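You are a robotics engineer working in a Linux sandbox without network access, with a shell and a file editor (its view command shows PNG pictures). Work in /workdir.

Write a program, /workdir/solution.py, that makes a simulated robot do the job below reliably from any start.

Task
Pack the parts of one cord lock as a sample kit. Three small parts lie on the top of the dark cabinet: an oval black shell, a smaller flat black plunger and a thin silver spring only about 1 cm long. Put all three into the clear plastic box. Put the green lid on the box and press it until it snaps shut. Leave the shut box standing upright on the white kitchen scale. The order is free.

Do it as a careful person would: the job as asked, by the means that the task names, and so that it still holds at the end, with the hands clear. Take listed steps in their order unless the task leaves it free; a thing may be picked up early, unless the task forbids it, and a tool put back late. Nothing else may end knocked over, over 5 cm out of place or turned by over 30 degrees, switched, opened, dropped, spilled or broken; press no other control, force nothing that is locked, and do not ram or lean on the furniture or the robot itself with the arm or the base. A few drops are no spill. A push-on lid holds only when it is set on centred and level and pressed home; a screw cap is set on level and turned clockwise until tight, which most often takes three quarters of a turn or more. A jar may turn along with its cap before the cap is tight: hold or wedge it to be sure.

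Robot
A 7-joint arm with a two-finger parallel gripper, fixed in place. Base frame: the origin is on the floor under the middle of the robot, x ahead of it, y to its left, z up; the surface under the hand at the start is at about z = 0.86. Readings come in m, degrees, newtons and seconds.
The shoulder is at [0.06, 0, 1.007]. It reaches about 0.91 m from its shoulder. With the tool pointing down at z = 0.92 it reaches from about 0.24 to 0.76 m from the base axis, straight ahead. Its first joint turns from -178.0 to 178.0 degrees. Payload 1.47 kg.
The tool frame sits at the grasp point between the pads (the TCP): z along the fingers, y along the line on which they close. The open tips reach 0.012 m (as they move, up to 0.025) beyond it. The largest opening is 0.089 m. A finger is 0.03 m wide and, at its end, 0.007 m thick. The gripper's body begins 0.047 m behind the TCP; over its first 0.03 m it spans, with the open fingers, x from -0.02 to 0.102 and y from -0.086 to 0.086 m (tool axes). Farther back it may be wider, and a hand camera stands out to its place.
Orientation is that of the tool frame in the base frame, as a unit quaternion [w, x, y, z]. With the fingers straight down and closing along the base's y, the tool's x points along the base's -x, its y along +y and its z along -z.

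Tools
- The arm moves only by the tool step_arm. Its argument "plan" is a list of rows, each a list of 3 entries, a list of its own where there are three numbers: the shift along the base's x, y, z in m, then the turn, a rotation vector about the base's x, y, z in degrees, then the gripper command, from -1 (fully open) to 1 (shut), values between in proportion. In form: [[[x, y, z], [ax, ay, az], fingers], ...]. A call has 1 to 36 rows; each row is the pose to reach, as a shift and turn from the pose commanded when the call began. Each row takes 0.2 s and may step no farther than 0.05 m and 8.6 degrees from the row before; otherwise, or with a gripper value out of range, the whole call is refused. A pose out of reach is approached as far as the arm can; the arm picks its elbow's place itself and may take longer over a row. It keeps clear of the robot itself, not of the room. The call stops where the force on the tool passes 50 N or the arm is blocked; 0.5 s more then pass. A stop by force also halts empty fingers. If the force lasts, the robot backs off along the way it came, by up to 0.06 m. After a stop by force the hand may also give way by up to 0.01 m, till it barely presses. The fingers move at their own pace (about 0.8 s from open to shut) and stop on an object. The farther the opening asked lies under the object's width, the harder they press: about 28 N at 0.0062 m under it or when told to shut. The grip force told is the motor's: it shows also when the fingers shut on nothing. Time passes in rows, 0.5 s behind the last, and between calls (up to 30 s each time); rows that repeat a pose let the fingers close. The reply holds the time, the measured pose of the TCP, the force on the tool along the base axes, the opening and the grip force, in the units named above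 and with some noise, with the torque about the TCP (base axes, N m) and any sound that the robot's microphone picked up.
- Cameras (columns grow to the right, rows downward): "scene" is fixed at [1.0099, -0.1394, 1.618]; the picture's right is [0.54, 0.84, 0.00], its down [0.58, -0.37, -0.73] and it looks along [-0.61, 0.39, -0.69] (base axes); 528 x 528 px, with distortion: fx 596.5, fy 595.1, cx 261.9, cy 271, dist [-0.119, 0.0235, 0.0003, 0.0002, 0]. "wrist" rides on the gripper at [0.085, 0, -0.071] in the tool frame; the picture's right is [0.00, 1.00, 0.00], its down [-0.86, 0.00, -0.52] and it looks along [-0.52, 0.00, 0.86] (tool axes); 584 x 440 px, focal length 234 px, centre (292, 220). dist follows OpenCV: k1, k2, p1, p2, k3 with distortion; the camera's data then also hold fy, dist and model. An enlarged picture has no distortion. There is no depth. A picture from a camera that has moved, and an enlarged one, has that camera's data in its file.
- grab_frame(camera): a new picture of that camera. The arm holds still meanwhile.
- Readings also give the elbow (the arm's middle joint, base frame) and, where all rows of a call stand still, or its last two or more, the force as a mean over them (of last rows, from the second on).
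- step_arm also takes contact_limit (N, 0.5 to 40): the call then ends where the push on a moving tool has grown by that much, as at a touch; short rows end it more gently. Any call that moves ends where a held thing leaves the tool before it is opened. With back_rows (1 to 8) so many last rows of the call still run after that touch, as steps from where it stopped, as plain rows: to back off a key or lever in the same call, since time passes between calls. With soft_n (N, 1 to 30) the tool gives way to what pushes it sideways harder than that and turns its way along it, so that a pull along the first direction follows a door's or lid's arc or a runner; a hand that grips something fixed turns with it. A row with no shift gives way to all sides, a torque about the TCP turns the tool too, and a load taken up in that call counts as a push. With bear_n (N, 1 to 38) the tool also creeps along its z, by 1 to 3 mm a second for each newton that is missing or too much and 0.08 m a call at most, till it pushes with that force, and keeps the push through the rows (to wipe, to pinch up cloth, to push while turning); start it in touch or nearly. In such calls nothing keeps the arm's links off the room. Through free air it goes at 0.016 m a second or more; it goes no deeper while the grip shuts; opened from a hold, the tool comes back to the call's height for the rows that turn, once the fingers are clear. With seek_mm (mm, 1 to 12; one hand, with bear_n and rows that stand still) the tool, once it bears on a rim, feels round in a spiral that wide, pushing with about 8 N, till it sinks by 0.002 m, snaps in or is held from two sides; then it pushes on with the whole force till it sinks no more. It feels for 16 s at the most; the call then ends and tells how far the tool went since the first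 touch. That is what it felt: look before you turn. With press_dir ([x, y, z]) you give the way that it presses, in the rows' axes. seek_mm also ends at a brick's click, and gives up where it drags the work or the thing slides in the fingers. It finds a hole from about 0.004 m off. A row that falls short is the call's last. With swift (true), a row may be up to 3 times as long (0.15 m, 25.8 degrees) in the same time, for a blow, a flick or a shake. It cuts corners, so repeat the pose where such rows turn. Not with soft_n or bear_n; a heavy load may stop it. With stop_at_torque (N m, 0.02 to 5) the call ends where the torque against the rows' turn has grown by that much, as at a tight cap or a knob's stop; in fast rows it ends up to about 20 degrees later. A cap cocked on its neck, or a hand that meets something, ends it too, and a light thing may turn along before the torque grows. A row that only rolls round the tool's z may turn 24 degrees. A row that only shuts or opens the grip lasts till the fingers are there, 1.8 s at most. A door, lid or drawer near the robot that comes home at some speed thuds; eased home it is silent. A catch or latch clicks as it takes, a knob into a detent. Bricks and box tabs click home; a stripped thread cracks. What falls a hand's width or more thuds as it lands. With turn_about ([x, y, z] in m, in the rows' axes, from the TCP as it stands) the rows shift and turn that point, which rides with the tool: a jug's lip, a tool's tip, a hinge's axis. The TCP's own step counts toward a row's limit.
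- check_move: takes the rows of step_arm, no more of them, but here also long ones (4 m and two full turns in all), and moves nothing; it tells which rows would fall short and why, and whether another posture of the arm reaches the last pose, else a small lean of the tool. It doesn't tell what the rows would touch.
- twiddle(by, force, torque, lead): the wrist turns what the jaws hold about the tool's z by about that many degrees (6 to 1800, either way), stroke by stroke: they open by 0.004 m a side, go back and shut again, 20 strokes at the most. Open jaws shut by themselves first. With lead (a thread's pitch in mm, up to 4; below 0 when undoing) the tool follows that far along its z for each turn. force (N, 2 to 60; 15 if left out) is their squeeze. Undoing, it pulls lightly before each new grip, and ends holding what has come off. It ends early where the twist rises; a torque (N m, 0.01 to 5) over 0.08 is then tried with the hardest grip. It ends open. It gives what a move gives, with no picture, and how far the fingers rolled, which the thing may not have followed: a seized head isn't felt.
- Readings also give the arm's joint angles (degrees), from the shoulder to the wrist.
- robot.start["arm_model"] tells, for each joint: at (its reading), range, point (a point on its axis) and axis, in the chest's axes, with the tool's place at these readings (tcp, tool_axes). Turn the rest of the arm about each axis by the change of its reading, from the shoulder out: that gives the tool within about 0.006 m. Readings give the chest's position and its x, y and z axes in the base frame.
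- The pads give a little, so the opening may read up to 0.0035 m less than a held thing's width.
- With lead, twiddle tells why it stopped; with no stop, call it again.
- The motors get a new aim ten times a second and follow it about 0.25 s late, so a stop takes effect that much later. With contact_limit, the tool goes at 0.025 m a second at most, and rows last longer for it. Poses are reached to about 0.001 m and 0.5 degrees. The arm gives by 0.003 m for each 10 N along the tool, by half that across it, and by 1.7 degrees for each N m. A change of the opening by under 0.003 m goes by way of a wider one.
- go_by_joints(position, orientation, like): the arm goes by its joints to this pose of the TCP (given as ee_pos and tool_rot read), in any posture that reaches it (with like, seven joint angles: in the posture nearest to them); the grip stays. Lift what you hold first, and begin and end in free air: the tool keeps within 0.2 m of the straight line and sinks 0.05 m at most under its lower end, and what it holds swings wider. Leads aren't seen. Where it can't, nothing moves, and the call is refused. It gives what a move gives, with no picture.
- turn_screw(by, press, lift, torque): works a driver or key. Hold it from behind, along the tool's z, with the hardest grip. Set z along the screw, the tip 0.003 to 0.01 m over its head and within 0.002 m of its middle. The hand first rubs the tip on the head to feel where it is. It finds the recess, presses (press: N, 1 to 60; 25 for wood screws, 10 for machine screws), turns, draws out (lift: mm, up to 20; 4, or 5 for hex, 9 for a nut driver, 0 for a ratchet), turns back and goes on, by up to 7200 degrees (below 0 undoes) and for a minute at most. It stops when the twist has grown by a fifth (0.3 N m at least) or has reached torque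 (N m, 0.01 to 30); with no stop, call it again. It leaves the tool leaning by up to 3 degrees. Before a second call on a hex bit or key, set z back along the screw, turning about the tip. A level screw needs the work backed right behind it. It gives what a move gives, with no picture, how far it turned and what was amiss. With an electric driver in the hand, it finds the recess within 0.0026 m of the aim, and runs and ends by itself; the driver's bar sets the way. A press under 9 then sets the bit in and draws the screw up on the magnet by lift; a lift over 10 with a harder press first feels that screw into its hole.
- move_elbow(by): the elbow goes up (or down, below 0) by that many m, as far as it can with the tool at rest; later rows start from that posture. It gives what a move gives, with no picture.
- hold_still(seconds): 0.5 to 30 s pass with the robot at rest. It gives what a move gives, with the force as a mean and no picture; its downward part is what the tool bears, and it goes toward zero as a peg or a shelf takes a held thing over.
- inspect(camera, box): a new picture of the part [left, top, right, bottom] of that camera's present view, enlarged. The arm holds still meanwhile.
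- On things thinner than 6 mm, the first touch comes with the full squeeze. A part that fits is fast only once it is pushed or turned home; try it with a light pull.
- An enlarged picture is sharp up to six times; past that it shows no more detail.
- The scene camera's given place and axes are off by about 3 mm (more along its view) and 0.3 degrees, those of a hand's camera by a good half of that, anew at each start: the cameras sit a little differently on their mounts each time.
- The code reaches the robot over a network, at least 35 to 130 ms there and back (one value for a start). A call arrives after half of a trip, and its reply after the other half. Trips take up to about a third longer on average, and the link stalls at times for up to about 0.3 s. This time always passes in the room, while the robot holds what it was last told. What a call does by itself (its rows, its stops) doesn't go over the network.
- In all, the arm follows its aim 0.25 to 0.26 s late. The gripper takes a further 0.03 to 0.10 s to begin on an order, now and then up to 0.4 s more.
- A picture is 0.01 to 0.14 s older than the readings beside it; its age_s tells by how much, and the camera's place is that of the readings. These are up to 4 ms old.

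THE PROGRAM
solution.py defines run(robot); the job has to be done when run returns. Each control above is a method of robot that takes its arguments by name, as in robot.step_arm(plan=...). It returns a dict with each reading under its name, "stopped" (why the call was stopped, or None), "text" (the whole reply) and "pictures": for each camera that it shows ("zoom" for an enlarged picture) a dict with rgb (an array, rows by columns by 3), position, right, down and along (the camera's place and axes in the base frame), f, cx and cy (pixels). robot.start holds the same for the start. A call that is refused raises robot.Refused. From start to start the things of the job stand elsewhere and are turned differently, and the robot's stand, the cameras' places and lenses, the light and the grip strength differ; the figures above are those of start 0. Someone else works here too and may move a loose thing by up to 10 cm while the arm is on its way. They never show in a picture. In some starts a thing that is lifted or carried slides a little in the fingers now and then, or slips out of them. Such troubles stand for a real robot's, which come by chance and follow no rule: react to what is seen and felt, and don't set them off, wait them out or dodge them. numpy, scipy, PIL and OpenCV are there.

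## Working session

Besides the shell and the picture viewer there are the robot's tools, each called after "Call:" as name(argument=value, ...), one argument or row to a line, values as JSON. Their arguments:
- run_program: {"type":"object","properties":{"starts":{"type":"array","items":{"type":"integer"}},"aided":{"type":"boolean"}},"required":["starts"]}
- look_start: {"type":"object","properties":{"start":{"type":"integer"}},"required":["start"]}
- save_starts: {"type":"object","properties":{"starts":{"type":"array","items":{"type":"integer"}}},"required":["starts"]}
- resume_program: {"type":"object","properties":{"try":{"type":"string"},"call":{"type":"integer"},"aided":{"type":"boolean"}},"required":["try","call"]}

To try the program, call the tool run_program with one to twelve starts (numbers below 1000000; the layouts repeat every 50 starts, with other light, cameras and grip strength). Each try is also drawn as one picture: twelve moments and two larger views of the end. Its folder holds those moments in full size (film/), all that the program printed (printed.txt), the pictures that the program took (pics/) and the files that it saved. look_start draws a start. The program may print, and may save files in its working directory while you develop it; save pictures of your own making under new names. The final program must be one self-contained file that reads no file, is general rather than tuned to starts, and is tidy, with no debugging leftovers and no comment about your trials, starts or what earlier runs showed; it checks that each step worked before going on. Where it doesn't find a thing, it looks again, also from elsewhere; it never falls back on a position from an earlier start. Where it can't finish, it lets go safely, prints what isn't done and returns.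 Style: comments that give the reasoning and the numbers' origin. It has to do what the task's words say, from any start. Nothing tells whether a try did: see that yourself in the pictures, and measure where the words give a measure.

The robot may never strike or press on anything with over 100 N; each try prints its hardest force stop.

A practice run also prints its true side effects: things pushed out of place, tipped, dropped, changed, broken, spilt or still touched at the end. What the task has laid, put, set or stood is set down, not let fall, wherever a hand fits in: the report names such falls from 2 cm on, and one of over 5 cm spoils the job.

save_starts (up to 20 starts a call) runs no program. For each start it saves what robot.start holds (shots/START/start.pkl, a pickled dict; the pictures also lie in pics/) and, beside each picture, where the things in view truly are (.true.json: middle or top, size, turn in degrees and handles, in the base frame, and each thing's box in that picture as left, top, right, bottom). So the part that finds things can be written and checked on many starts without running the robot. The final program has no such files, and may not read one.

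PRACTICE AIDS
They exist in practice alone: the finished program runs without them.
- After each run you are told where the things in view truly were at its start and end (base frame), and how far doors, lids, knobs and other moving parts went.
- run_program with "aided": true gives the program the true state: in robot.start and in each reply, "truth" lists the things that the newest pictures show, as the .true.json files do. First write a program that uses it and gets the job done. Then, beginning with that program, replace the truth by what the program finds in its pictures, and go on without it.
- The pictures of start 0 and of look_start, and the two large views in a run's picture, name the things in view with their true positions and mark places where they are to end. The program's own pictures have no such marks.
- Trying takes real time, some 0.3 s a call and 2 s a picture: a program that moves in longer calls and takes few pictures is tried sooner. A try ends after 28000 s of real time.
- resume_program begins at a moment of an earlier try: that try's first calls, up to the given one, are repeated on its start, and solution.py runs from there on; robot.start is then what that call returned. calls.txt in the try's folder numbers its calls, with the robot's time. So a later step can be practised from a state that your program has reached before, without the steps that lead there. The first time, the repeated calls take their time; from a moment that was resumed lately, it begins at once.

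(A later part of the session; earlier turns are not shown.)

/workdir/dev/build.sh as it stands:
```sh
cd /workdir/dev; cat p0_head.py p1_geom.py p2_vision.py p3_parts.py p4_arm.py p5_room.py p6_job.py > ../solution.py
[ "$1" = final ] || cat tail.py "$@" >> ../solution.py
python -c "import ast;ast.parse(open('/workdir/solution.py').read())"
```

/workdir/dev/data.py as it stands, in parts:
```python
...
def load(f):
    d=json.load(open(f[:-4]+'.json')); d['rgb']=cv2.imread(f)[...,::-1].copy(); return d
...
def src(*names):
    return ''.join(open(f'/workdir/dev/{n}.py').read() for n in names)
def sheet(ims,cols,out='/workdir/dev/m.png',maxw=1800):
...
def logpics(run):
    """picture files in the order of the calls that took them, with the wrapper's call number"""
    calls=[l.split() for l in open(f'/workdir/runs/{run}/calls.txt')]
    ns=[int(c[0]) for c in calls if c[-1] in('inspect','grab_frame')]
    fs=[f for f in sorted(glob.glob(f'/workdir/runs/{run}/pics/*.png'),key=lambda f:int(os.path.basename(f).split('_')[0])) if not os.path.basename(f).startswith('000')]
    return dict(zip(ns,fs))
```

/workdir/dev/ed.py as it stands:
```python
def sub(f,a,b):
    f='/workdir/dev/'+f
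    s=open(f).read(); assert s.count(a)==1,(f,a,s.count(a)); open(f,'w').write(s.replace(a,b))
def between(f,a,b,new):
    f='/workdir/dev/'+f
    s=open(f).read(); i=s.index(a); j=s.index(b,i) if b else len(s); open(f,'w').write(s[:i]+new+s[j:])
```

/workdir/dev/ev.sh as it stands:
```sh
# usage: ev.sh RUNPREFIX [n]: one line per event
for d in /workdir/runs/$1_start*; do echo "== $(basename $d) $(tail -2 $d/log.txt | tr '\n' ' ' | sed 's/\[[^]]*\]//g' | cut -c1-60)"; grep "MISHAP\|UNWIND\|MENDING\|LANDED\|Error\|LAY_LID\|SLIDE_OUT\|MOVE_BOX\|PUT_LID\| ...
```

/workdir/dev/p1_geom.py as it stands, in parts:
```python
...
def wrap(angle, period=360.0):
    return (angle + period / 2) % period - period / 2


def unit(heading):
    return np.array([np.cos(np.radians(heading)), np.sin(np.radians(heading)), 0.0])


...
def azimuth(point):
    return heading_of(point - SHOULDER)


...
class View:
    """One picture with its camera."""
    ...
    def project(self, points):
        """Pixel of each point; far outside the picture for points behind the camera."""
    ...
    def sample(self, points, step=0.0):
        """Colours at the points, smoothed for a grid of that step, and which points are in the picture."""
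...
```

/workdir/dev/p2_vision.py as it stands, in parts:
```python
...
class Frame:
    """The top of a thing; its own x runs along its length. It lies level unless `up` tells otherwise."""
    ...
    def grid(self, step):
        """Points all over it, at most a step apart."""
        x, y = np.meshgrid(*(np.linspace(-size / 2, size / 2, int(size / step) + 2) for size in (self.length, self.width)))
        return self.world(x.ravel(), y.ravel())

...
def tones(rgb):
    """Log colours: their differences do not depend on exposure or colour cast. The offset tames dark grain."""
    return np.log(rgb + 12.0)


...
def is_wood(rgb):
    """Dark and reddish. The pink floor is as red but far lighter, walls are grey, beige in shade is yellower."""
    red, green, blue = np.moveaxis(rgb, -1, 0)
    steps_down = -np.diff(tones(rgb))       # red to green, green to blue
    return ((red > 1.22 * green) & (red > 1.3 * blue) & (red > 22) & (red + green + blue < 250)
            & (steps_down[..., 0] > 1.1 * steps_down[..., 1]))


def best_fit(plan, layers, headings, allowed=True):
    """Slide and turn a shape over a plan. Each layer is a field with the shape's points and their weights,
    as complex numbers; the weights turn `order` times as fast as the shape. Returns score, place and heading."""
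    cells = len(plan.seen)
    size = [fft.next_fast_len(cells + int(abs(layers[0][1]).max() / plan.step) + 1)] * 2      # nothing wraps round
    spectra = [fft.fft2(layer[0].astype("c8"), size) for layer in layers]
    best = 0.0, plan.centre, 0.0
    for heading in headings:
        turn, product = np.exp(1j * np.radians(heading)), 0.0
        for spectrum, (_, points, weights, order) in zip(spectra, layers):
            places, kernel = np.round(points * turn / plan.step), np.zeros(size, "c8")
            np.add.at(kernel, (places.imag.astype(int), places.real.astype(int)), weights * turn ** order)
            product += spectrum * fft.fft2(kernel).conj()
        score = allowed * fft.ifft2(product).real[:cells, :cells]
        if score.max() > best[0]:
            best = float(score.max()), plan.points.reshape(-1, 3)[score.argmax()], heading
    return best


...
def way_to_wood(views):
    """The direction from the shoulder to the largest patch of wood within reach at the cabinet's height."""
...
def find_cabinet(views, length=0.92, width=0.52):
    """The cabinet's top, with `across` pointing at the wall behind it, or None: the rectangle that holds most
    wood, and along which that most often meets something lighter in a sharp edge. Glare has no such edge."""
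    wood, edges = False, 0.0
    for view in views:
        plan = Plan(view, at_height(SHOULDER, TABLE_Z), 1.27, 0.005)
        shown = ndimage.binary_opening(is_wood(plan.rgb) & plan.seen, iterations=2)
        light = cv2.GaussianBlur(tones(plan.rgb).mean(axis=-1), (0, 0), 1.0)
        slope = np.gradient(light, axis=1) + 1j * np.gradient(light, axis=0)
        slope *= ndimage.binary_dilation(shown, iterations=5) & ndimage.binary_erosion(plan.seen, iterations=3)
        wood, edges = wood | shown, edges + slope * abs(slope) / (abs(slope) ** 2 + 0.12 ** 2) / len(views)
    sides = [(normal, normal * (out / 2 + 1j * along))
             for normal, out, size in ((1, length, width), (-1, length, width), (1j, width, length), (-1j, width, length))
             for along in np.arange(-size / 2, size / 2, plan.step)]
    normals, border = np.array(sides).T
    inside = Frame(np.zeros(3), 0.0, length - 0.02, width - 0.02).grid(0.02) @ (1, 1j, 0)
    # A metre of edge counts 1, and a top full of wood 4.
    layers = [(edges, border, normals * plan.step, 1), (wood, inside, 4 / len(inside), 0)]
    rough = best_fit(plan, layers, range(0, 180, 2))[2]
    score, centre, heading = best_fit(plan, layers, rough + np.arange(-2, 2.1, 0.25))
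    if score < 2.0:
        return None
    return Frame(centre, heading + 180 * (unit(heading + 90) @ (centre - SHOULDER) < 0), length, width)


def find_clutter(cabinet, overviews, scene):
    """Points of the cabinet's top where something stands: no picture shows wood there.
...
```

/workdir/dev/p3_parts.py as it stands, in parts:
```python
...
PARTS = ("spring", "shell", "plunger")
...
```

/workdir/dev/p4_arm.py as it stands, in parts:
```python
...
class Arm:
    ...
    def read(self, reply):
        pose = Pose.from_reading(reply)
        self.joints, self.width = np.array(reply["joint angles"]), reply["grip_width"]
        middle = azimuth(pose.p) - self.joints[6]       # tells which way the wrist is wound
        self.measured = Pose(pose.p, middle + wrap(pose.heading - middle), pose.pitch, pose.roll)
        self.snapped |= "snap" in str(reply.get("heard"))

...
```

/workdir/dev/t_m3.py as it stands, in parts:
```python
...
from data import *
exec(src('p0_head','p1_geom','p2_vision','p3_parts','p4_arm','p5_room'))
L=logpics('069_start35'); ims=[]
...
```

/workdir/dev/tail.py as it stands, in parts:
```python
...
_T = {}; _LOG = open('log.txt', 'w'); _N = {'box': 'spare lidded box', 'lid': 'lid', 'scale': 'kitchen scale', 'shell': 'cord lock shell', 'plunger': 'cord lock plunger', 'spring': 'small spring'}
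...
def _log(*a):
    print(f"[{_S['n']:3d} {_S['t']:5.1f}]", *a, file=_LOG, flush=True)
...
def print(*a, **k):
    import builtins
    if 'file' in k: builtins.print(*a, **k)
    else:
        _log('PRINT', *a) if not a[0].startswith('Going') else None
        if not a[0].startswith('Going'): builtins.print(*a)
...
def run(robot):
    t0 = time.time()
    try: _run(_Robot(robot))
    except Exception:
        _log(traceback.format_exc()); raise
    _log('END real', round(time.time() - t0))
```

```bash
cd /workdir/runs && f=$(grep -l "cabinet was not found" 070_start*/log.txt); echo $f; grep -v "match" $f | head -32 | cut -c1-170; ls $(dirname $f)/pics | grep png | head -12
```

```text
070_start108/log.txt
[  3   8.0] cabinet None
[  5  11.6] cabinet None
[  7  16.0] cabinet None
[  9  21.8] cabinet None
[ 12  29.9] cabinet None
[ 14  37.7] MENDING [ 38. -59.  23. 116.  22.  88.   1.]
[ 15  39.4]   mended [ 92. -47.   6. 117. -14.  85.  35.]
[ 16  40.4] MENDING [ 93. -47.   6. 117. -13.  84.  33.]
[ 17  41.3]   mended [ 93. -47.   6. 117. -13.  84.  33.]
[ 18  42.3] MENDING [ 93. -47.   6. 117. -13.  84.  33.]
[ 19  43.2]   mended [ 93. -47.   6. 117. -13.  84.  33.]
[ 19  43.2]   travel off (-0.2066,0.3426,1.2552) h127.9 p31.2 r0.0 (0.0543,0.2949,1.2563) h63.7 p31.3 r0.2
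[ 20  43.2] cabinet None
[ 22  45.9] MENDING [ 93. -47.   6. 117. -13.  84.  33.]
[ 23  46.8]   mended [ 93. -47.   6. 117. -13.  84.  33.]
[ 25  48.6] MENDING [ 93. -47.   6. 117. -13.  84.  33.]
[ 26  49.5]   mended [ 93. -47.   6. 117. -13.  84.  33.]
[ 28  51.3] MENDING [ 93. -47.   6. 117. -13.  84.  33.]
[ 29  52.1]   mended [ 93. -47.   6. 117. -13.  84.  33.]
[ 29  52.1]   travel off (0.1934,-0.4131,1.2552) h-72.1 p31.2 r0.0 (0.0543,0.2949,1.2563) h63.7 p31.3 r0.2
[ 30  52.1] cabinet None
[ 30  52.1] MISHAP the cabinet was not found
[ 30  52.1] LET_GO 
[ 31  54.3]   grip 0.0885 -> 0.0888
[ 34  59.0] cabinet (0.6700,0.4350,0.8600) h0.2 920.0x520.0
[ 38  65.6] cabinet (0.6700,0.4400,0.8600) h0.8 920.0x520.0
[ 38  65.6] clutter 0.92 1493 [(25, 0), (25, 5), (25, 10), (30, -20), (30, -15), (30, -10), (30, -5), (30, 0), (30, 5), (30, 10), (35, -25), (35, -20), (35, -15), (35, -1
[ 40  69.4]   refine scale 0.81 (0.3185,0.5842,0.8925) h89.9 220.0x170.0  err along 5.2 across 1.5 yaw -0.1 tilt 0 z [0.86, 0.878]
[ 42  72.9]   refine box 1.00 (0.6599,0.4849,0.9245) h13.9 162.0x90.0  err along 1.1 across 0.7 yaw -0.1 tilt 0 z [0.86, 0.921]
[ 44  77.3]   parts [plunger (0.4475,0.1936,0.8630) h72.1 18.2x12.8 err along 1.3 across -2.2 yaw -1.9 ]
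[ 46  80.6]   parts [plunger (0.4453,0.1932,0.8630) h73.5 17.7x13.2 err along 0.3 across -0.2 yaw -0.5 ] [spring (0.3692,0.3951,0.8630) h156.7 14.8x5.0 err along 0.6 acro
[ 48  84.2]   parts [spring (0.3701,0.3943,0.8630) h158.0 13.5x3.9 err along -0.5 across -1.6 yaw 0.0 ]
000_scene.png
000_wrist.png
004_wrist.png
006_wrist.png
009_wrist.png
012_wrist.png
016_wrist.png
026_wrist.png
038_wrist.png
043_wrist.png
045_wrist.png
048_wrist.png
```

```bash
cd /workdir/dev && cat > t_c6.py <<'E'
import sys; sys.path.insert(0,'/workdir/dev')
from data import *
exec(src('p0_head','p1_geom','p2_vision').replace("    if score < 2.0:","    print(round(score,2),centre.round(3),heading)\n    if score < 2.0:"))
run=sys.argv[1]; L=logpics(run); ims=[]
for n in map(int,sys.argv[2:]):
    v=View(load(L[n])); find_cabinet([v]); ims+=[v.rgb,is_wood(v.rgb.astype('f4'))*255]
sheet(ims,4)
E
python t_c6.py 070_start108 3 5 34 36
```

```text
1.78 [0.67 0.44 0.86] 0.25
1.44 [0.67  0.435 0.86 ] 177.25
2.08 [0.67  0.435 0.86 ] 0.25
1.93 [0.67 0.44 0.86] 0.25
```

View /workdir/dev/m.png

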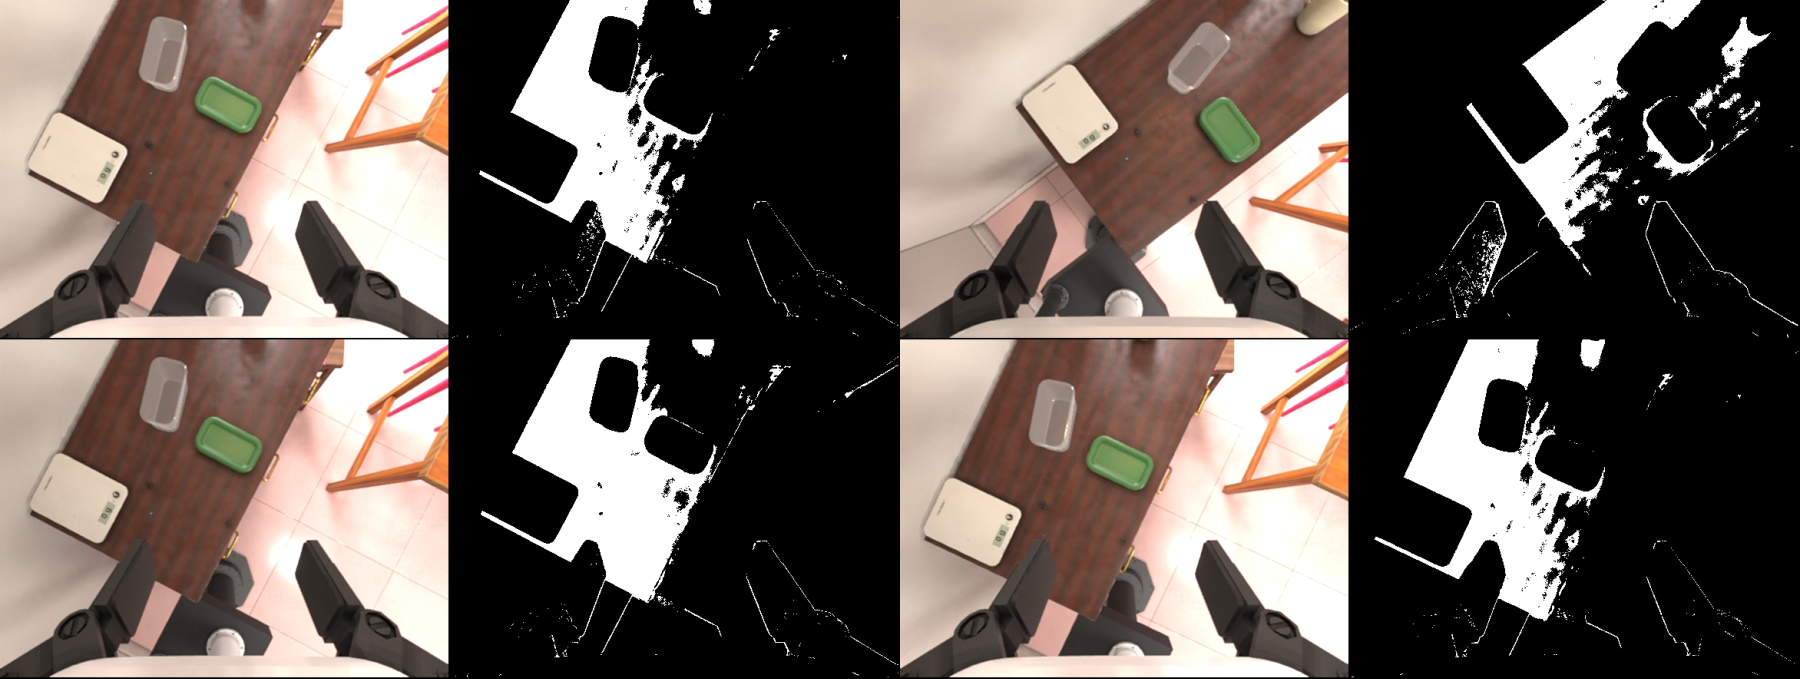

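```bash
cd /workdir/dev && ls ../shots | sort -n | tr '\n' ' '; grep -n "is_wood" p*.py | cut -c1-140; cat > t_c7.py <<'E'
import sys,re; sys.path.insert(0,'/workdir/dev')
from data import *
exec(src('p0_head','p1_geom','p2_vision'))
import pickle
R={}
for d in sorted(glob.glob('/workdir/runs/0[3-7]*_start*')):
    try: t=open(d+'/log.txt').read()
    except: continue
    m=re.findall(r'\[ *(\d+) [^]]*\] cabinet \(([-\d.]+),([-\d.]+),[^)]*\) h([-\d.]+) 920',t)
    if len(m)<2: continue
    n=int(d.split('start')[1]); L=logpics(os.path.basename(d)); k=int(m[0][0])
    if k not in L: continue
    R[n]=(os.path.basename(d),[L[k],L.get(k+2),L.get(k+4)],[float(x) for x in m[1][1:]])
pickle.dump(R,open('cabs.pkl','wb'))
rows=[]
for n,(run,fs,(x,y,h)) in sorted(R.items()):
    v=View(load(fs[0])); c=Frame([x,y,.86],h,.9,.5); P=c.grid(.005); rgb,seen=v.sample(P[None]); rgb=rgb[0][seen[0]&(v.project(P)[1]<255)]
    red=(rgb[:,0]>1.15*rgb[:,1])&(rgb[:,0]>1.2*rgb[:,2]); s=rgb[red].sum(1); S=v.rgb[:300].astype(float).sum(-1)
    rows.append((np.percentile(s,50),n,np.percentile(s,90),np.percentile(S,50),np.percentile(S,85),is_wood(rgb).mean(),red.mean()))
for r in sorted(rows)[:4]+sorted(rows)[-12:]: print(r[1],np.round(np.array(r)[[0,2,3,4]]),np.round(r[5:],2))
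r=np.array(rows); print(len(r),'ratio p90wood/p85',np.percentile(r[:,2]/r[:,4],[0,10,50,90,100]).round(2))
E
python t_c7.py
```

```text
0 1 2 3 4 5 6 7 8 9 10 11 12 13 14 15 16 17 18 19 20 21 22 23 24 25 26 27 28 29 30 31 32 33 34 35 36 37 38 39 p2_vision.py:69:def is_wood(rgb):
p2_vision.py:177:        np.any([is_wood(plan.rgb) & plan.seen for plan in plans], axis=0), iterations=4))
p2_vision.py:189:        shown = ndimage.binary_opening(is_wood(plan.rgb) & plan.seen, iterations=2)
p2_vision.py:216:        wood |= seen & is_wood(rgb)Traceback (most recent call last):
  File "/workdir/dev/t_c7.py", line 19, in <module>
    rows.append((np.percentile(s,50),n,np.percentile(s,90),np.percentile(S,50),np.percentile(S,85),is_wood(rgb).mean(),red.mean()))
                 ~~~~~~~~~~~~~^^^^^^
    return _quantile_unchecked(
        a, q, axis, out, overwrite_input, method, keepdims, weights)
    return _ureduce(a,
                    func=_quantile_ureduce_func,
    ...<5 lines>...
                    overwrite_input=overwrite_input,
                    method=method)
    r = func(a, **kwargs)
    result = _quantile(arr,
                       quantiles=q,
    ...<2 lines>...
                       out=out,
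                       weights=wgt)
    slices_having_nans = np.isnan(arr[-1, ...])
                                  ~~~^^^^^^^^^
IndexError: index -1 is out of bounds for axis 0 with size 0
```

```bash
cd /workdir/dev && sed -i 's/^    rows.append/    if len(s)<50: print("empty",run,fs[0]); continue\n    rows.append/' t_c7.py && python t_c7.py 2>&1 | tail -25
```

```text
empty 065_start6 /workdir/runs/065_start6/pics/128_scene.png
29 [120. 230. 223. 385.] [0.73 0.81]
24 [123. 183. 203. 388.] [0.71 0.77]
11 [123. 161. 293. 430.] [0.74 0.77]
16 [124. 227. 218. 378.] [0.74 0.84]
1 [154. 226. 326. 495.] [0.74 0.8 ]
20 [154. 212. 296. 413.] [0.74 0.8 ]
37 [155. 241. 375. 546.] [0.68 0.76]
15 [156. 216. 325. 507.] [0.71 0.77]
105 [159. 222. 365. 452.] [0.68 0.74]
102 [159. 225. 309. 435.] [0.74 0.81]
14 [160. 213. 350. 527.] [0.75 0.8 ]
33 [160. 221. 307. 427.] [0.7  0.77]
4 [163. 225. 351. 549.] [0.71 0.77]
32 [171. 244. 326. 515.] [0.74 0.82]
107 [185. 306. 395. 534.] [0.64 0.81]
108 [218. 328. 501. 716.] [0.51 0.76]
50 ratio p90wood/p85 [0.37 0.4  0.46 0.6  0.99]
```

Call:
save_starts(
  starts=[150,151,152,153,154,155,156,157,158,159,160,161,162,163,164,165,166,167,168,169],
)

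```text
shots/150: start.pkl, pics/000_scene.true.json, pics/000_wrist.true.json
shots/151: start.pkl, pics/000_scene.true.json, pics/000_wrist.true.json
shots/152: start.pkl, pics/000_scene.true.json, pics/000_wrist.true.json
shots/153: start.pkl, pics/000_scene.true.json, pics/000_wrist.true.json
shots/154: start.pkl, pics/000_scene.true.json, pics/000_wrist.true.json
shots/155: start.pkl, pics/000_scene.true.json, pics/000_wrist.true.json
shots/156: start.pkl, pics/000_scene.true.json, pics/000_wrist.true.json
shots/157: start.pkl, pics/000_scene.true.json, pics/000_wrist.true.json
shots/158: start.pkl, pics/000_scene.true.json, pics/000_wrist.true.json
shots/159: start.pkl, pics/000_scene.true.json, pics/000_wrist.true.json
shots/160: start.pkl, pics/000_scene.true.json, pics/000_wrist.true.json
shots/161: start.pkl, pics/000_scene.true.json, pics/000_wrist.true.json
shots/162: start.pkl, pics/000_scene.true.json, pics/000_wrist.true.json
shots/163: start.pkl, pics/000_scene.true.json, pics/000_wrist.true.json
shots/164: start.pkl, pics/000_scene.true.json, pics/000_wrist.true.json
shots/165: start.pkl, pics/000_scene.true.json, pics/000_wrist.true.json
shots/166: start.pkl, pics/000_scene.true.json, pics/000_wrist.true.json
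shots/167: start.pkl, pics/000_scene.true.json, pics/000_wrist.true.json
shots/168: start.pkl, pics/000_scene.true.json, pics/000_wrist.true.json
shots/169: start.pkl, pics/000_scene.true.json, pics/000_wrist.true.json
```

Call:
save_starts(
  starts=[170,171,172,173,174,175,176,177,178,179,180,181,182,183,184,185,186,187,188,189],
)

```text
shots/170: start.pkl, pics/000_scene.true.json, pics/000_wrist.true.json
shots/171: start.pkl, pics/000_scene.true.json, pics/000_wrist.true.json
shots/172: start.pkl, pics/000_scene.true.json, pics/000_wrist.true.json
shots/173: start.pkl, pics/000_scene.true.json, pics/000_wrist.true.json
shots/174: start.pkl, pics/000_scene.true.json, pics/000_wrist.true.json
shots/175: start.pkl, pics/000_scene.true.json, pics/000_wrist.true.json
shots/176: start.pkl, pics/000_scene.true.json, pics/000_wrist.true.json
shots/177: start.pkl, pics/000_scene.true.json, pics/000_wrist.true.json
shots/178: start.pkl, pics/000_scene.true.json, pics/000_wrist.true.json
shots/179: start.pkl, pics/000_scene.true.json, pics/000_wrist.true.json
shots/180: start.pkl, pics/000_scene.true.json, pics/000_wrist.true.json
shots/181: start.pkl, pics/000_scene.true.json, pics/000_wrist.true.json
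shots/182: start.pkl, pics/000_scene.true.json, pics/000_wrist.true.json
shots/183: start.pkl, pics/000_scene.true.json, pics/000_wrist.true.json
shots/184: start.pkl, pics/000_scene.true.json, pics/000_wrist.true.json
shots/185: start.pkl, pics/000_scene.true.json, pics/000_wrist.true.json
shots/186: start.pkl, pics/000_scene.true.json, pics/000_wrist.true.json
shots/187: start.pkl, pics/000_scene.true.json, pics/000_wrist.true.json
shots/188: start.pkl, pics/000_scene.true.json, pics/000_wrist.true.json
shots/189: start.pkl, pics/000_scene.true.json, pics/000_wrist.true.json
```

Call:
save_starts(
  starts=[200,201,202,203,204,205,206,207,208,209,210,211,212,213,214,215,216,217,218,219],
)

```text
shots/200: start.pkl, pics/000_scene.true.json, pics/000_wrist.true.json
shots/201: start.pkl, pics/000_scene.true.json, pics/000_wrist.true.json
shots/202: start.pkl, pics/000_scene.true.json, pics/000_wrist.true.json
shots/203: start.pkl, pics/000_scene.true.json, pics/000_wrist.true.json
shots/204: start.pkl, pics/000_scene.true.json, pics/000_wrist.true.json
shots/205: start.pkl, pics/000_scene.true.json, pics/000_wrist.true.json
shots/206: start.pkl, pics/000_scene.true.json, pics/000_wrist.true.json
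shots/207: start.pkl, pics/000_scene.true.json, pics/000_wrist.true.json
shots/208: start.pkl, pics/000_scene.true.json, pics/000_wrist.true.json
shots/209: start.pkl, pics/000_scene.true.json, pics/000_wrist.true.json
shots/210: start.pkl, pics/000_scene.true.json, pics/000_wrist.true.json
shots/211: start.pkl, pics/000_scene.true.json, pics/000_wrist.true.json
shots/212: start.pkl, pics/000_scene.true.json, pics/000_wrist.true.json
shots/213: start.pkl, pics/000_scene.true.json, pics/000_wrist.true.json
shots/214: start.pkl, pics/000_scene.true.json, pics/000_wrist.true.json
shots/215: start.pkl, pics/000_scene.true.json, pics/000_wrist.true.json
shots/216: start.pkl, pics/000_scene.true.json, pics/000_wrist.true.json
shots/217: start.pkl, pics/000_scene.true.json, pics/000_wrist.true.json
shots/218: start.pkl, pics/000_scene.true.json, pics/000_wrist.true.json
shots/219: start.pkl, pics/000_scene.true.json, pics/000_wrist.true.json
```

Call:
save_starts(
  starts=[220,221,222,223,224,225,226,227,228,229,230,231,232,233,234,235,236,237,238,239],
)

```text
shots/220: start.pkl, pics/000_scene.true.json, pics/000_wrist.true.json
shots/221: start.pkl, pics/000_scene.true.json, pics/000_wrist.true.json
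shots/222: start.pkl, pics/000_scene.true.json, pics/000_wrist.true.json
shots/223: start.pkl, pics/000_scene.true.json, pics/000_wrist.true.json
shots/224: start.pkl, pics/000_scene.true.json, pics/000_wrist.true.json
shots/225: start.pkl, pics/000_scene.true.json, pics/000_wrist.true.json
shots/226: start.pkl, pics/000_scene.true.json, pics/000_wrist.true.json
shots/227: start.pkl, pics/000_scene.true.json, pics/000_wrist.true.json
shots/228: start.pkl, pics/000_scene.true.json, pics/000_wrist.true.json
shots/229: start.pkl, pics/000_scene.true.json, pics/000_wrist.true.json
shots/230: start.pkl, pics/000_scene.true.json, pics/000_wrist.true.json
shots/231: start.pkl, pics/000_scene.true.json, pics/000_wrist.true.json
shots/232: start.pkl, pics/000_scene.true.json, pics/000_wrist.true.json
shots/233: start.pkl, pics/000_scene.true.json, pics/000_wrist.true.json
shots/234: start.pkl, pics/000_scene.true.json, pics/000_wrist.true.json
shots/235: start.pkl, pics/000_scene.true.json, pics/000_wrist.true.json
shots/236: start.pkl, pics/000_scene.true.json, pics/000_wrist.true.json
shots/237: start.pkl, pics/000_scene.true.json, pics/000_wrist.true.json
shots/238: start.pkl, pics/000_scene.true.json, pics/000_wrist.true.json
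shots/239: start.pkl, pics/000_scene.true.json, pics/000_wrist.true.json
```

Call:
save_starts(
  starts=[250,251,252,253,254,255,256,257,258,259,260,261,262,263,264,265,266,267,268,269],
)

```text
shots/250: start.pkl, pics/000_scene.true.json, pics/000_wrist.true.json
shots/251: start.pkl, pics/000_scene.true.json, pics/000_wrist.true.json
shots/252: start.pkl, pics/000_scene.true.json, pics/000_wrist.true.json
shots/253: start.pkl, pics/000_scene.true.json, pics/000_wrist.true.json
shots/254: start.pkl, pics/000_scene.true.json, pics/000_wrist.true.json
shots/255: start.pkl, pics/000_scene.true.json, pics/000_wrist.true.json
shots/256: start.pkl, pics/000_scene.true.json, pics/000_wrist.true.json
shots/257: start.pkl, pics/000_scene.true.json, pics/000_wrist.true.json
shots/258: start.pkl, pics/000_scene.true.json, pics/000_wrist.true.json
shots/259: start.pkl, pics/000_scene.true.json, pics/000_wrist.true.json
shots/260: start.pkl, pics/000_scene.true.json, pics/000_wrist.true.json
shots/261: start.pkl, pics/000_scene.true.json, pics/000_wrist.true.json
shots/262: start.pkl, pics/000_scene.true.json, pics/000_wrist.true.json
shots/263: start.pkl, pics/000_scene.true.json, pics/000_wrist.true.json
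shots/264: start.pkl, pics/000_scene.true.json, pics/000_wrist.true.json
shots/265: start.pkl, pics/000_scene.true.json, pics/000_wrist.true.json
shots/266: start.pkl, pics/000_scene.true.json, pics/000_wrist.true.json
shots/267: start.pkl, pics/000_scene.true.json, pics/000_wrist.true.json
shots/268: start.pkl, pics/000_scene.true.json, pics/000_wrist.true.json
shots/269: start.pkl, pics/000_scene.true.json, pics/000_wrist.true.json
```

Call:
save_starts(
  starts=[270,271,272,273,274,275,276,277,278,279,280,281,282,283,284,285,286,287,288,289],
)

```text
shots/270: start.pkl, pics/000_scene.true.json, pics/000_wrist.true.json
shots/271: start.pkl, pics/000_scene.true.json, pics/000_wrist.true.json
shots/272: start.pkl, pics/000_scene.true.json, pics/000_wrist.true.json
shots/273: start.pkl, pics/000_scene.true.json, pics/000_wrist.true.json
shots/274: start.pkl, pics/000_scene.true.json, pics/000_wrist.true.json
shots/275: start.pkl, pics/000_scene.true.json, pics/000_wrist.true.json
shots/276: start.pkl, pics/000_scene.true.json, pics/000_wrist.true.json
shots/277: start.pkl, pics/000_scene.true.json, pics/000_wrist.true.json
shots/278: start.pkl, pics/000_scene.true.json, pics/000_wrist.true.json
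shots/279: start.pkl, pics/000_scene.true.json, pics/000_wrist.true.json
shots/280: start.pkl, pics/000_scene.true.json, pics/000_wrist.true.json
shots/281: start.pkl, pics/000_scene.true.json, pics/000_wrist.true.json
shots/282: start.pkl, pics/000_scene.true.json, pics/000_wrist.true.json
shots/283: start.pkl, pics/000_scene.true.json, pics/000_wrist.true.json
shots/284: start.pkl, pics/000_scene.true.json, pics/000_wrist.true.json
shots/285: start.pkl, pics/000_scene.true.json, pics/000_wrist.true.json
shots/286: start.pkl, pics/000_scene.true.json, pics/000_wrist.true.json
shots/287: start.pkl, pics/000_scene.true.json, pics/000_wrist.true.json
shots/288: start.pkl, pics/000_scene.true.json, pics/000_wrist.true.json
shots/289: start.pkl, pics/000_scene.true.json, pics/000_wrist.true.json
```

```bash
cd /workdir/dev && ls ../shots | wc -l && cat > t_l1.py <<'E'
# light statistics of the start pictures: wood inside the (known) cabinet of that layout
import sys,pickle; sys.path.insert(0,'/workdir/dev')
from data import *
exec(src('p0_head','p1_geom','p2_vision'))
R=pickle.load(open('cabs.pkl','rb')); CAB={n%50:v[2] for n,v in R.items()}
rows=[]
for n in sorted(map(int,os.listdir('/workdir/shots'))):
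    if n%50 not in CAB: continue
    x,y,h=CAB[n%50]; c=Frame([x,y,.86],h,.88,.48); P=c.grid(.005); row=[n]
    for cam in ('wrist','scene'):
        v=View(load(f'/workdir/shots/{n}/pics/000_{cam}.png')); rgb,seen=v.sample(P[None]); rgb=rgb[0][seen[0]&((v.project(P)[1]<200)|(cam=='scene'))]
        if len(rgb)<300: row+=[np.nan]*5; continue
        s=rgb.sum(1); dark=rgb[(s<np.percentile(s,55))&(s>np.percentile(s,10))]; m=np.median(dark,0)
        row+=[m.sum(),m[0]/m[1],m[0]/m[2],is_wood(rgb).mean(),np.percentile(v.rgb[:300].astype(float).sum(-1),85)]
    rows.append(row)
r=np.array(rows); np.save('lights.npy',r); np.set_printoptions(suppress=True,linewidth=200)
print(len(r),len(CAB),np.isnan(r[:,1]).sum())
for k,name in enumerate(['w sum','w r/g','w r/b','w wood','w p85','s sum','s r/g','s r/b','s wood','s p85'],1):
    ok=r[~np.isnan(r[:,k])]; o=ok[ok[:,k].argsort()]
    print(name,'med',np.median(o[:,k]).round(2),'low',[(int(a),round(float(b),2)) for a,b in o[:4,[0,k]]],'high',[(int(a),round(float(b),2)) for a,b in o[-4:,[0,k]]])
E
python t_l1.py
```

```text
160
160 40 21
w sum med 129.41 low [(205, 85.74), (215, 98.92), (16, 100.87), (223, 101.39)] high [(263, 175.33), (32, 177.45), (212, 186.84), (260, 189.37)]
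w r/g med 1.58 low [(175, 1.42), (212, 1.44), (173, 1.45), (21, 1.46)] high [(0, 1.71), (217, 1.74), (205, 1.75), (5, 1.81)]
w r/b med 1.99 low [(167, 1.71), (212, 1.71), (175, 1.72), (225, 1.73)] high [(227, 2.29), (217, 2.33), (205, 2.38), (5, 2.43)]
w wood med 0.75 low [(285, 0.52), (177, 0.52), (210, 0.53), (276, 0.53)] high [(234, 1.0), (273, 1.0), (272, 1.0), (287, 1.0)]
w p85 med 473.0 low [(205, 315.0), (2, 346.0), (7, 353.0), (164, 354.0)] high [(153, 587.0), (280, 611.0), (32, 634.0), (163, 637.0)]
s sum med 126.66 low [(27, 76.13), (266, 88.3), (158, 102.56), (38, 104.5)] high [(3, 170.7), (12, 176.18), (230, 177.0), (277, 178.7)]
s r/g med 1.59 low [(19, 1.23), (206, 1.35), (152, 1.37), (263, 1.38)] high [(266, 1.73), (200, 1.75), (29, 1.76), (154, 1.88)]
s r/b med 1.99 low [(19, 1.36), (206, 1.58), (152, 1.6), (12, 1.61)] high [(200, 2.34), (29, 2.35), (13, 2.41), (154, 2.67)]
s wood med 0.73 low [(19, 0.37), (263, 0.39), (281, 0.43), (163, 0.44)] high [(260, 0.8), (154, 0.81), (29, 0.82), (212, 0.82)]
s p85 med 458.0 low [(27, 329.0), (266, 360.0), (180, 376.0), (158, 379.0)] high [(231, 626.0), (174, 640.0), (3, 642.0), (152, 673.0)]
```

```bash
cd /workdir/dev && python - <<'E'
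from ed import *
between('p2_vision.py','def is_wood(rgb):','def best_fit','''def is_wood(rgb, view):
    """Dark and reddish. The pink floor is as red but far lighter, walls are grey, beige in shade is yellower.
    Wood with some sheen is half as light as the walls and the floor, which make up the picture's light parts."""
    red, green, blue = np.moveaxis(rgb, -1, 0)
    steps_down = -np.diff(tones(rgb))       # red to green, green to blue
    limit = max(250, 0.53 * np.percentile(view.rgb.sum(axis=-1), 85))
    return ((red > 1.22 * green) & (red > 1.3 * blue) & (red > 22) & (red + green + blue < limit)
            & (steps_down[..., 0] > 1.1 * steps_down[..., 1]))


''')
sub('p2_vision.py','np.any([is_wood(plan.rgb) & plan.seen','np.any([is_wood(plan.rgb, plan.view) & plan.seen')
sub('p2_vision.py','binary_opening(is_wood(plan.rgb) & plan.seen, iterations=2)','binary_opening(is_wood(plan.rgb, view) & plan.seen, iterations=2)')
sub('p2_vision.py','seen & is_wood(rgb)','seen & is_wood(rgb, view)')
E
cat > t_c8.py <<'E'
import sys,pickle; sys.path.insert(0,'/workdir/dev')
from data import *
S=[]
exec(src('p0_head','p1_geom','p2_vision').replace("    if score < 2.0:","    S.append(score)\n    if score < 0.0:"))
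R=pickle.load(open('cabs.pkl','rb')); CAB={n%50:v[2] for n,v in R.items()}
out=[]
for n,(run,fs,(x,y,h)) in sorted(R.items()):
    if 'wrist' not in fs[0]: continue
    c=find_cabinet([View(load(fs[0]))]); e=np.hypot(c.centre[0]-x,c.centre[1]-y)*1000
    out.append((round(S[-1],2),n,round(e),round(float(wrap(c.heading-h)),1)))
print(sorted(out)[:8],sorted(out)[len(out)//2]); print('off',[o for o in out if o[2]>12 or abs(o[3])>1.5])
L=logpics('070_start108')
for k in (3,5,7,9,12,20,30):
    c=find_cabinet([View(load(L[k]))]); print(k,round(S[-1],2),c.centre.round(3)[:2],c.heading,end='; ')
# the way to the wood, at all saved starts
bad=[]
for n in sorted(map(int,os.listdir('/workdir/shots'))):
    vs=[View(p) for p in pickle.load(open(f'/workdir/shots/{n}/start.pkl','rb'))['pictures'].values()]
    x,y,h=CAB[n%50]; bad.append((round(abs(float(wrap(way_to_wood(vs)-azimuth(np.array([x,y,0])))))),n))
print(sorted(bad)[-6:])
E
python t_c8.py
```

```text
[(2.82, 37, 0, 0.1), (2.86, 108, 10, -2.1), (3.07, 11, 5, -0.5), (3.16, 25, 0, 0.0), (3.18, 36, 0, -0.2), (3.2, 14, 7, -0.8), (3.24, 104, 0, 0.0), (3.27, 18, 5, -0.2)] (3.62, 35, 0, -0.4)
off [(2.86, 108, 10, -2.1)]
3 2.83 [0.67 0.43] -1.25; 5 3.16 [0.67 0.43] -0.25; 7 2.43 [0.675 0.38 ] 0.0; 9 2.02 [0.585 0.435] 0.5; 12 1.99 [0.72 0.23] 212.0; 20 2.12 [0.585 0.43 ] 0.25; 30 2.11 [0.585 0.43 ] 0.25; [(12, 262), (13, 6), (14, 12), (19, 281), (23, 263), (24, 162)]
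```

```bash
cd /workdir/dev && cat > t_c9.py <<'E'
import sys,pickle; sys.path.insert(0,'/workdir/dev')
from data import *
exec(src('p0_head','p1_geom','p2_vision'))
O={}; exec(src('p0_head','p1_geom')+open('bak3/p2_vision.py').read(),O)
R=pickle.load(open('cabs.pkl','rb'))
for n,(run,fs,(x,y,h)) in sorted(R.items()):
    if not all(f and 'wrist' in f for f in fs): continue
    vs=[View(load(f)) for f in fs]; sc=View(load(f'/workdir/runs/{run}/pics/000_scene.png'))
    if max(np.percentile(v.rgb.sum(-1),85) for v in vs+[sc])<480: continue
    c=find_cabinet(vs); e=np.hypot(c.centre[0]-x,c.centre[1]-y)*1000
    print(n,round(e),round(c.heading%45,2) ,round(h%45,2),len(find_clutter(c,vs,sc)),len(O['find_clutter'](c,vs,sc)),end=' | ')
E
python t_c9.py; python - <<'E'
import sys; sys.path.insert(0,'/workdir/dev')
from ed import *
sub('tail.py',"    _log('END real', round(time.time() - t0))","""    B = _T.get(_N['box']); ins = ''
    for k in PARTS:
        t = _T.get(_N[k])
        if t and B:
            d = np.array(t['centre']) - B['centre']
            ins += 'i' if abs(d @ unit(B['yaw'])) < 0.075 and abs(d @ unit(B['yaw'] + 90)) < 0.04 and t['centre'][2] > 0.8795 else 'X'
        else: ins += '?'
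    _log('END', ins, 'real', round(time.time() - t0))""")
sub('ev.sh',"tail -2 $d/log.txt | tr '\\n' ' ' | sed 's/\\[[^]]*\\]//g' | cut -c1-60","tail -2 $d/log.txt | tr '\\n' ' ' | sed 's/\\[[^]]*\\]//g; s/PRINT//; s/: the three parts.*scale.//' | cut -c1-70")
E
bash build.sh
```

```text
0 0 44.75 44.8 2085 2085 | 1 0 0.25 0.2 2403 2403 | 2 0 44.0 44.0 2874 2874 | 3 0 44.75 44.8 2689 2699 | 4 0 44.0 44.0 2939 2972 | 5 0 0.25 0.2 1724 1724 | 7 0 0.25 0.2 1699 1699 | 8 0 44.5 44.5 2728 2728 | 9 0 44.25 44.2 2339 2339 | 10 0 44.75 44.8 2573 2573 | 12 0 0.25 0.2 2080 2080 | 13 0 44.75 44.8 1983 1983 | 14 0 44.75 44.8 1864 1864 | 15 0 44.5 44.5 2867 2911 | 16 0 44.75 44.8 2069 2111 | 17 0 44.75 44.8 2276 2611 | 18 0 44.5 44.5 3690 3691 | 19 0 0.25 0.2 2394 2394 | 22 0 0.0 0.0 2756 2756 | 23 0 44.75 44.8 3028 3028 | 24 0 44.75 44.8 2583 2583 | 25 0 44.5 44.5 2928 2928 | 27 0 44.75 44.8 2394 2395 | 29 0 44.75 44.8 2345 2346 | 31 0 44.75 44.8 2610 2610 | 32 0 44.5 44.5 2364 2503 | 33 0 44.5 44.5 3188 3221 | 36 0 44.25 44.2 2323 2325 | 37 0 44.25 44.2 2279 2279 | 38 0 44.5 44.5 3340 3388 | 39 0 0.25 0.2 1828 1828 | 79 0 44.75 44.8 2774 2774 | 100 0 44.75 44.8 2747 2833 | 102 0 0.25 0.2 2966 2966 | 103 0 44.75 0.0 2450 2450 | 104 0 44.0 44.0 2850 2850 | 105 0 0.25 0.2 2656 2656 | 106 0 44.0 44.0 2345 2345 | 107 0 44.75 0.2 2242 2505 | 108 10 44.0 0.8 2565 3410 | 
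```

Call:
run_program(
  starts=[108],
  aided=true,
)

```text
start 108: the program ran to its end; ended at 285 s after 120 calls; force stops 0; side effects: none; picture: runs/077_start108/film.png
truly, at the start (base frame, m): cord lock shell middle [0.437, 0.432, 0.863], turned 57.0 degrees; spare lidded box middle [0.659, 0.484, 0.89], turned 14.0 degrees; cord lock plunger middle [0.445, 0.193, 0.862], turned -106.0 degrees; kitchen scale pan top [0.32, 0.597, 0.878], turned 0.0 degrees
truly, at the end (base frame, m): spare lidded box middle [0.321, 0.582, 0.908], turned 0.0 degrees; lid middle [0.321, 0.583, 0.939], turned 0.0 degrees; kitchen scale tare button middle [0.375, 0.493, 0.879], slid to -0.0 (shut 0.0, open 0.002); kitchen scale middle [0.32, 0.579, 0.869], turned 0.0 degrees
truly, parts that move: kitchen scale tare button slides from 0 (shut) to 2 (open) mm: -0 at the start, -0 to -0 on the way, -0 at the end; middle cabinet drawer slides from 0 (shut) to 320 (open) mm: 0 at the start, 0 to 0 on the way, 0 at the end; left cabinet drawer slides from 0 (shut) to 320 (open) mm: 0 at the start, 0 to 0 on the way, 0 at the end; right cabinet drawer slides from 0 (shut) to 320 (open) mm: 0 at the start, 0 to 0 on the way, 0 at the end
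Done: the three parts are in the shut box, which stands on the scale.
```

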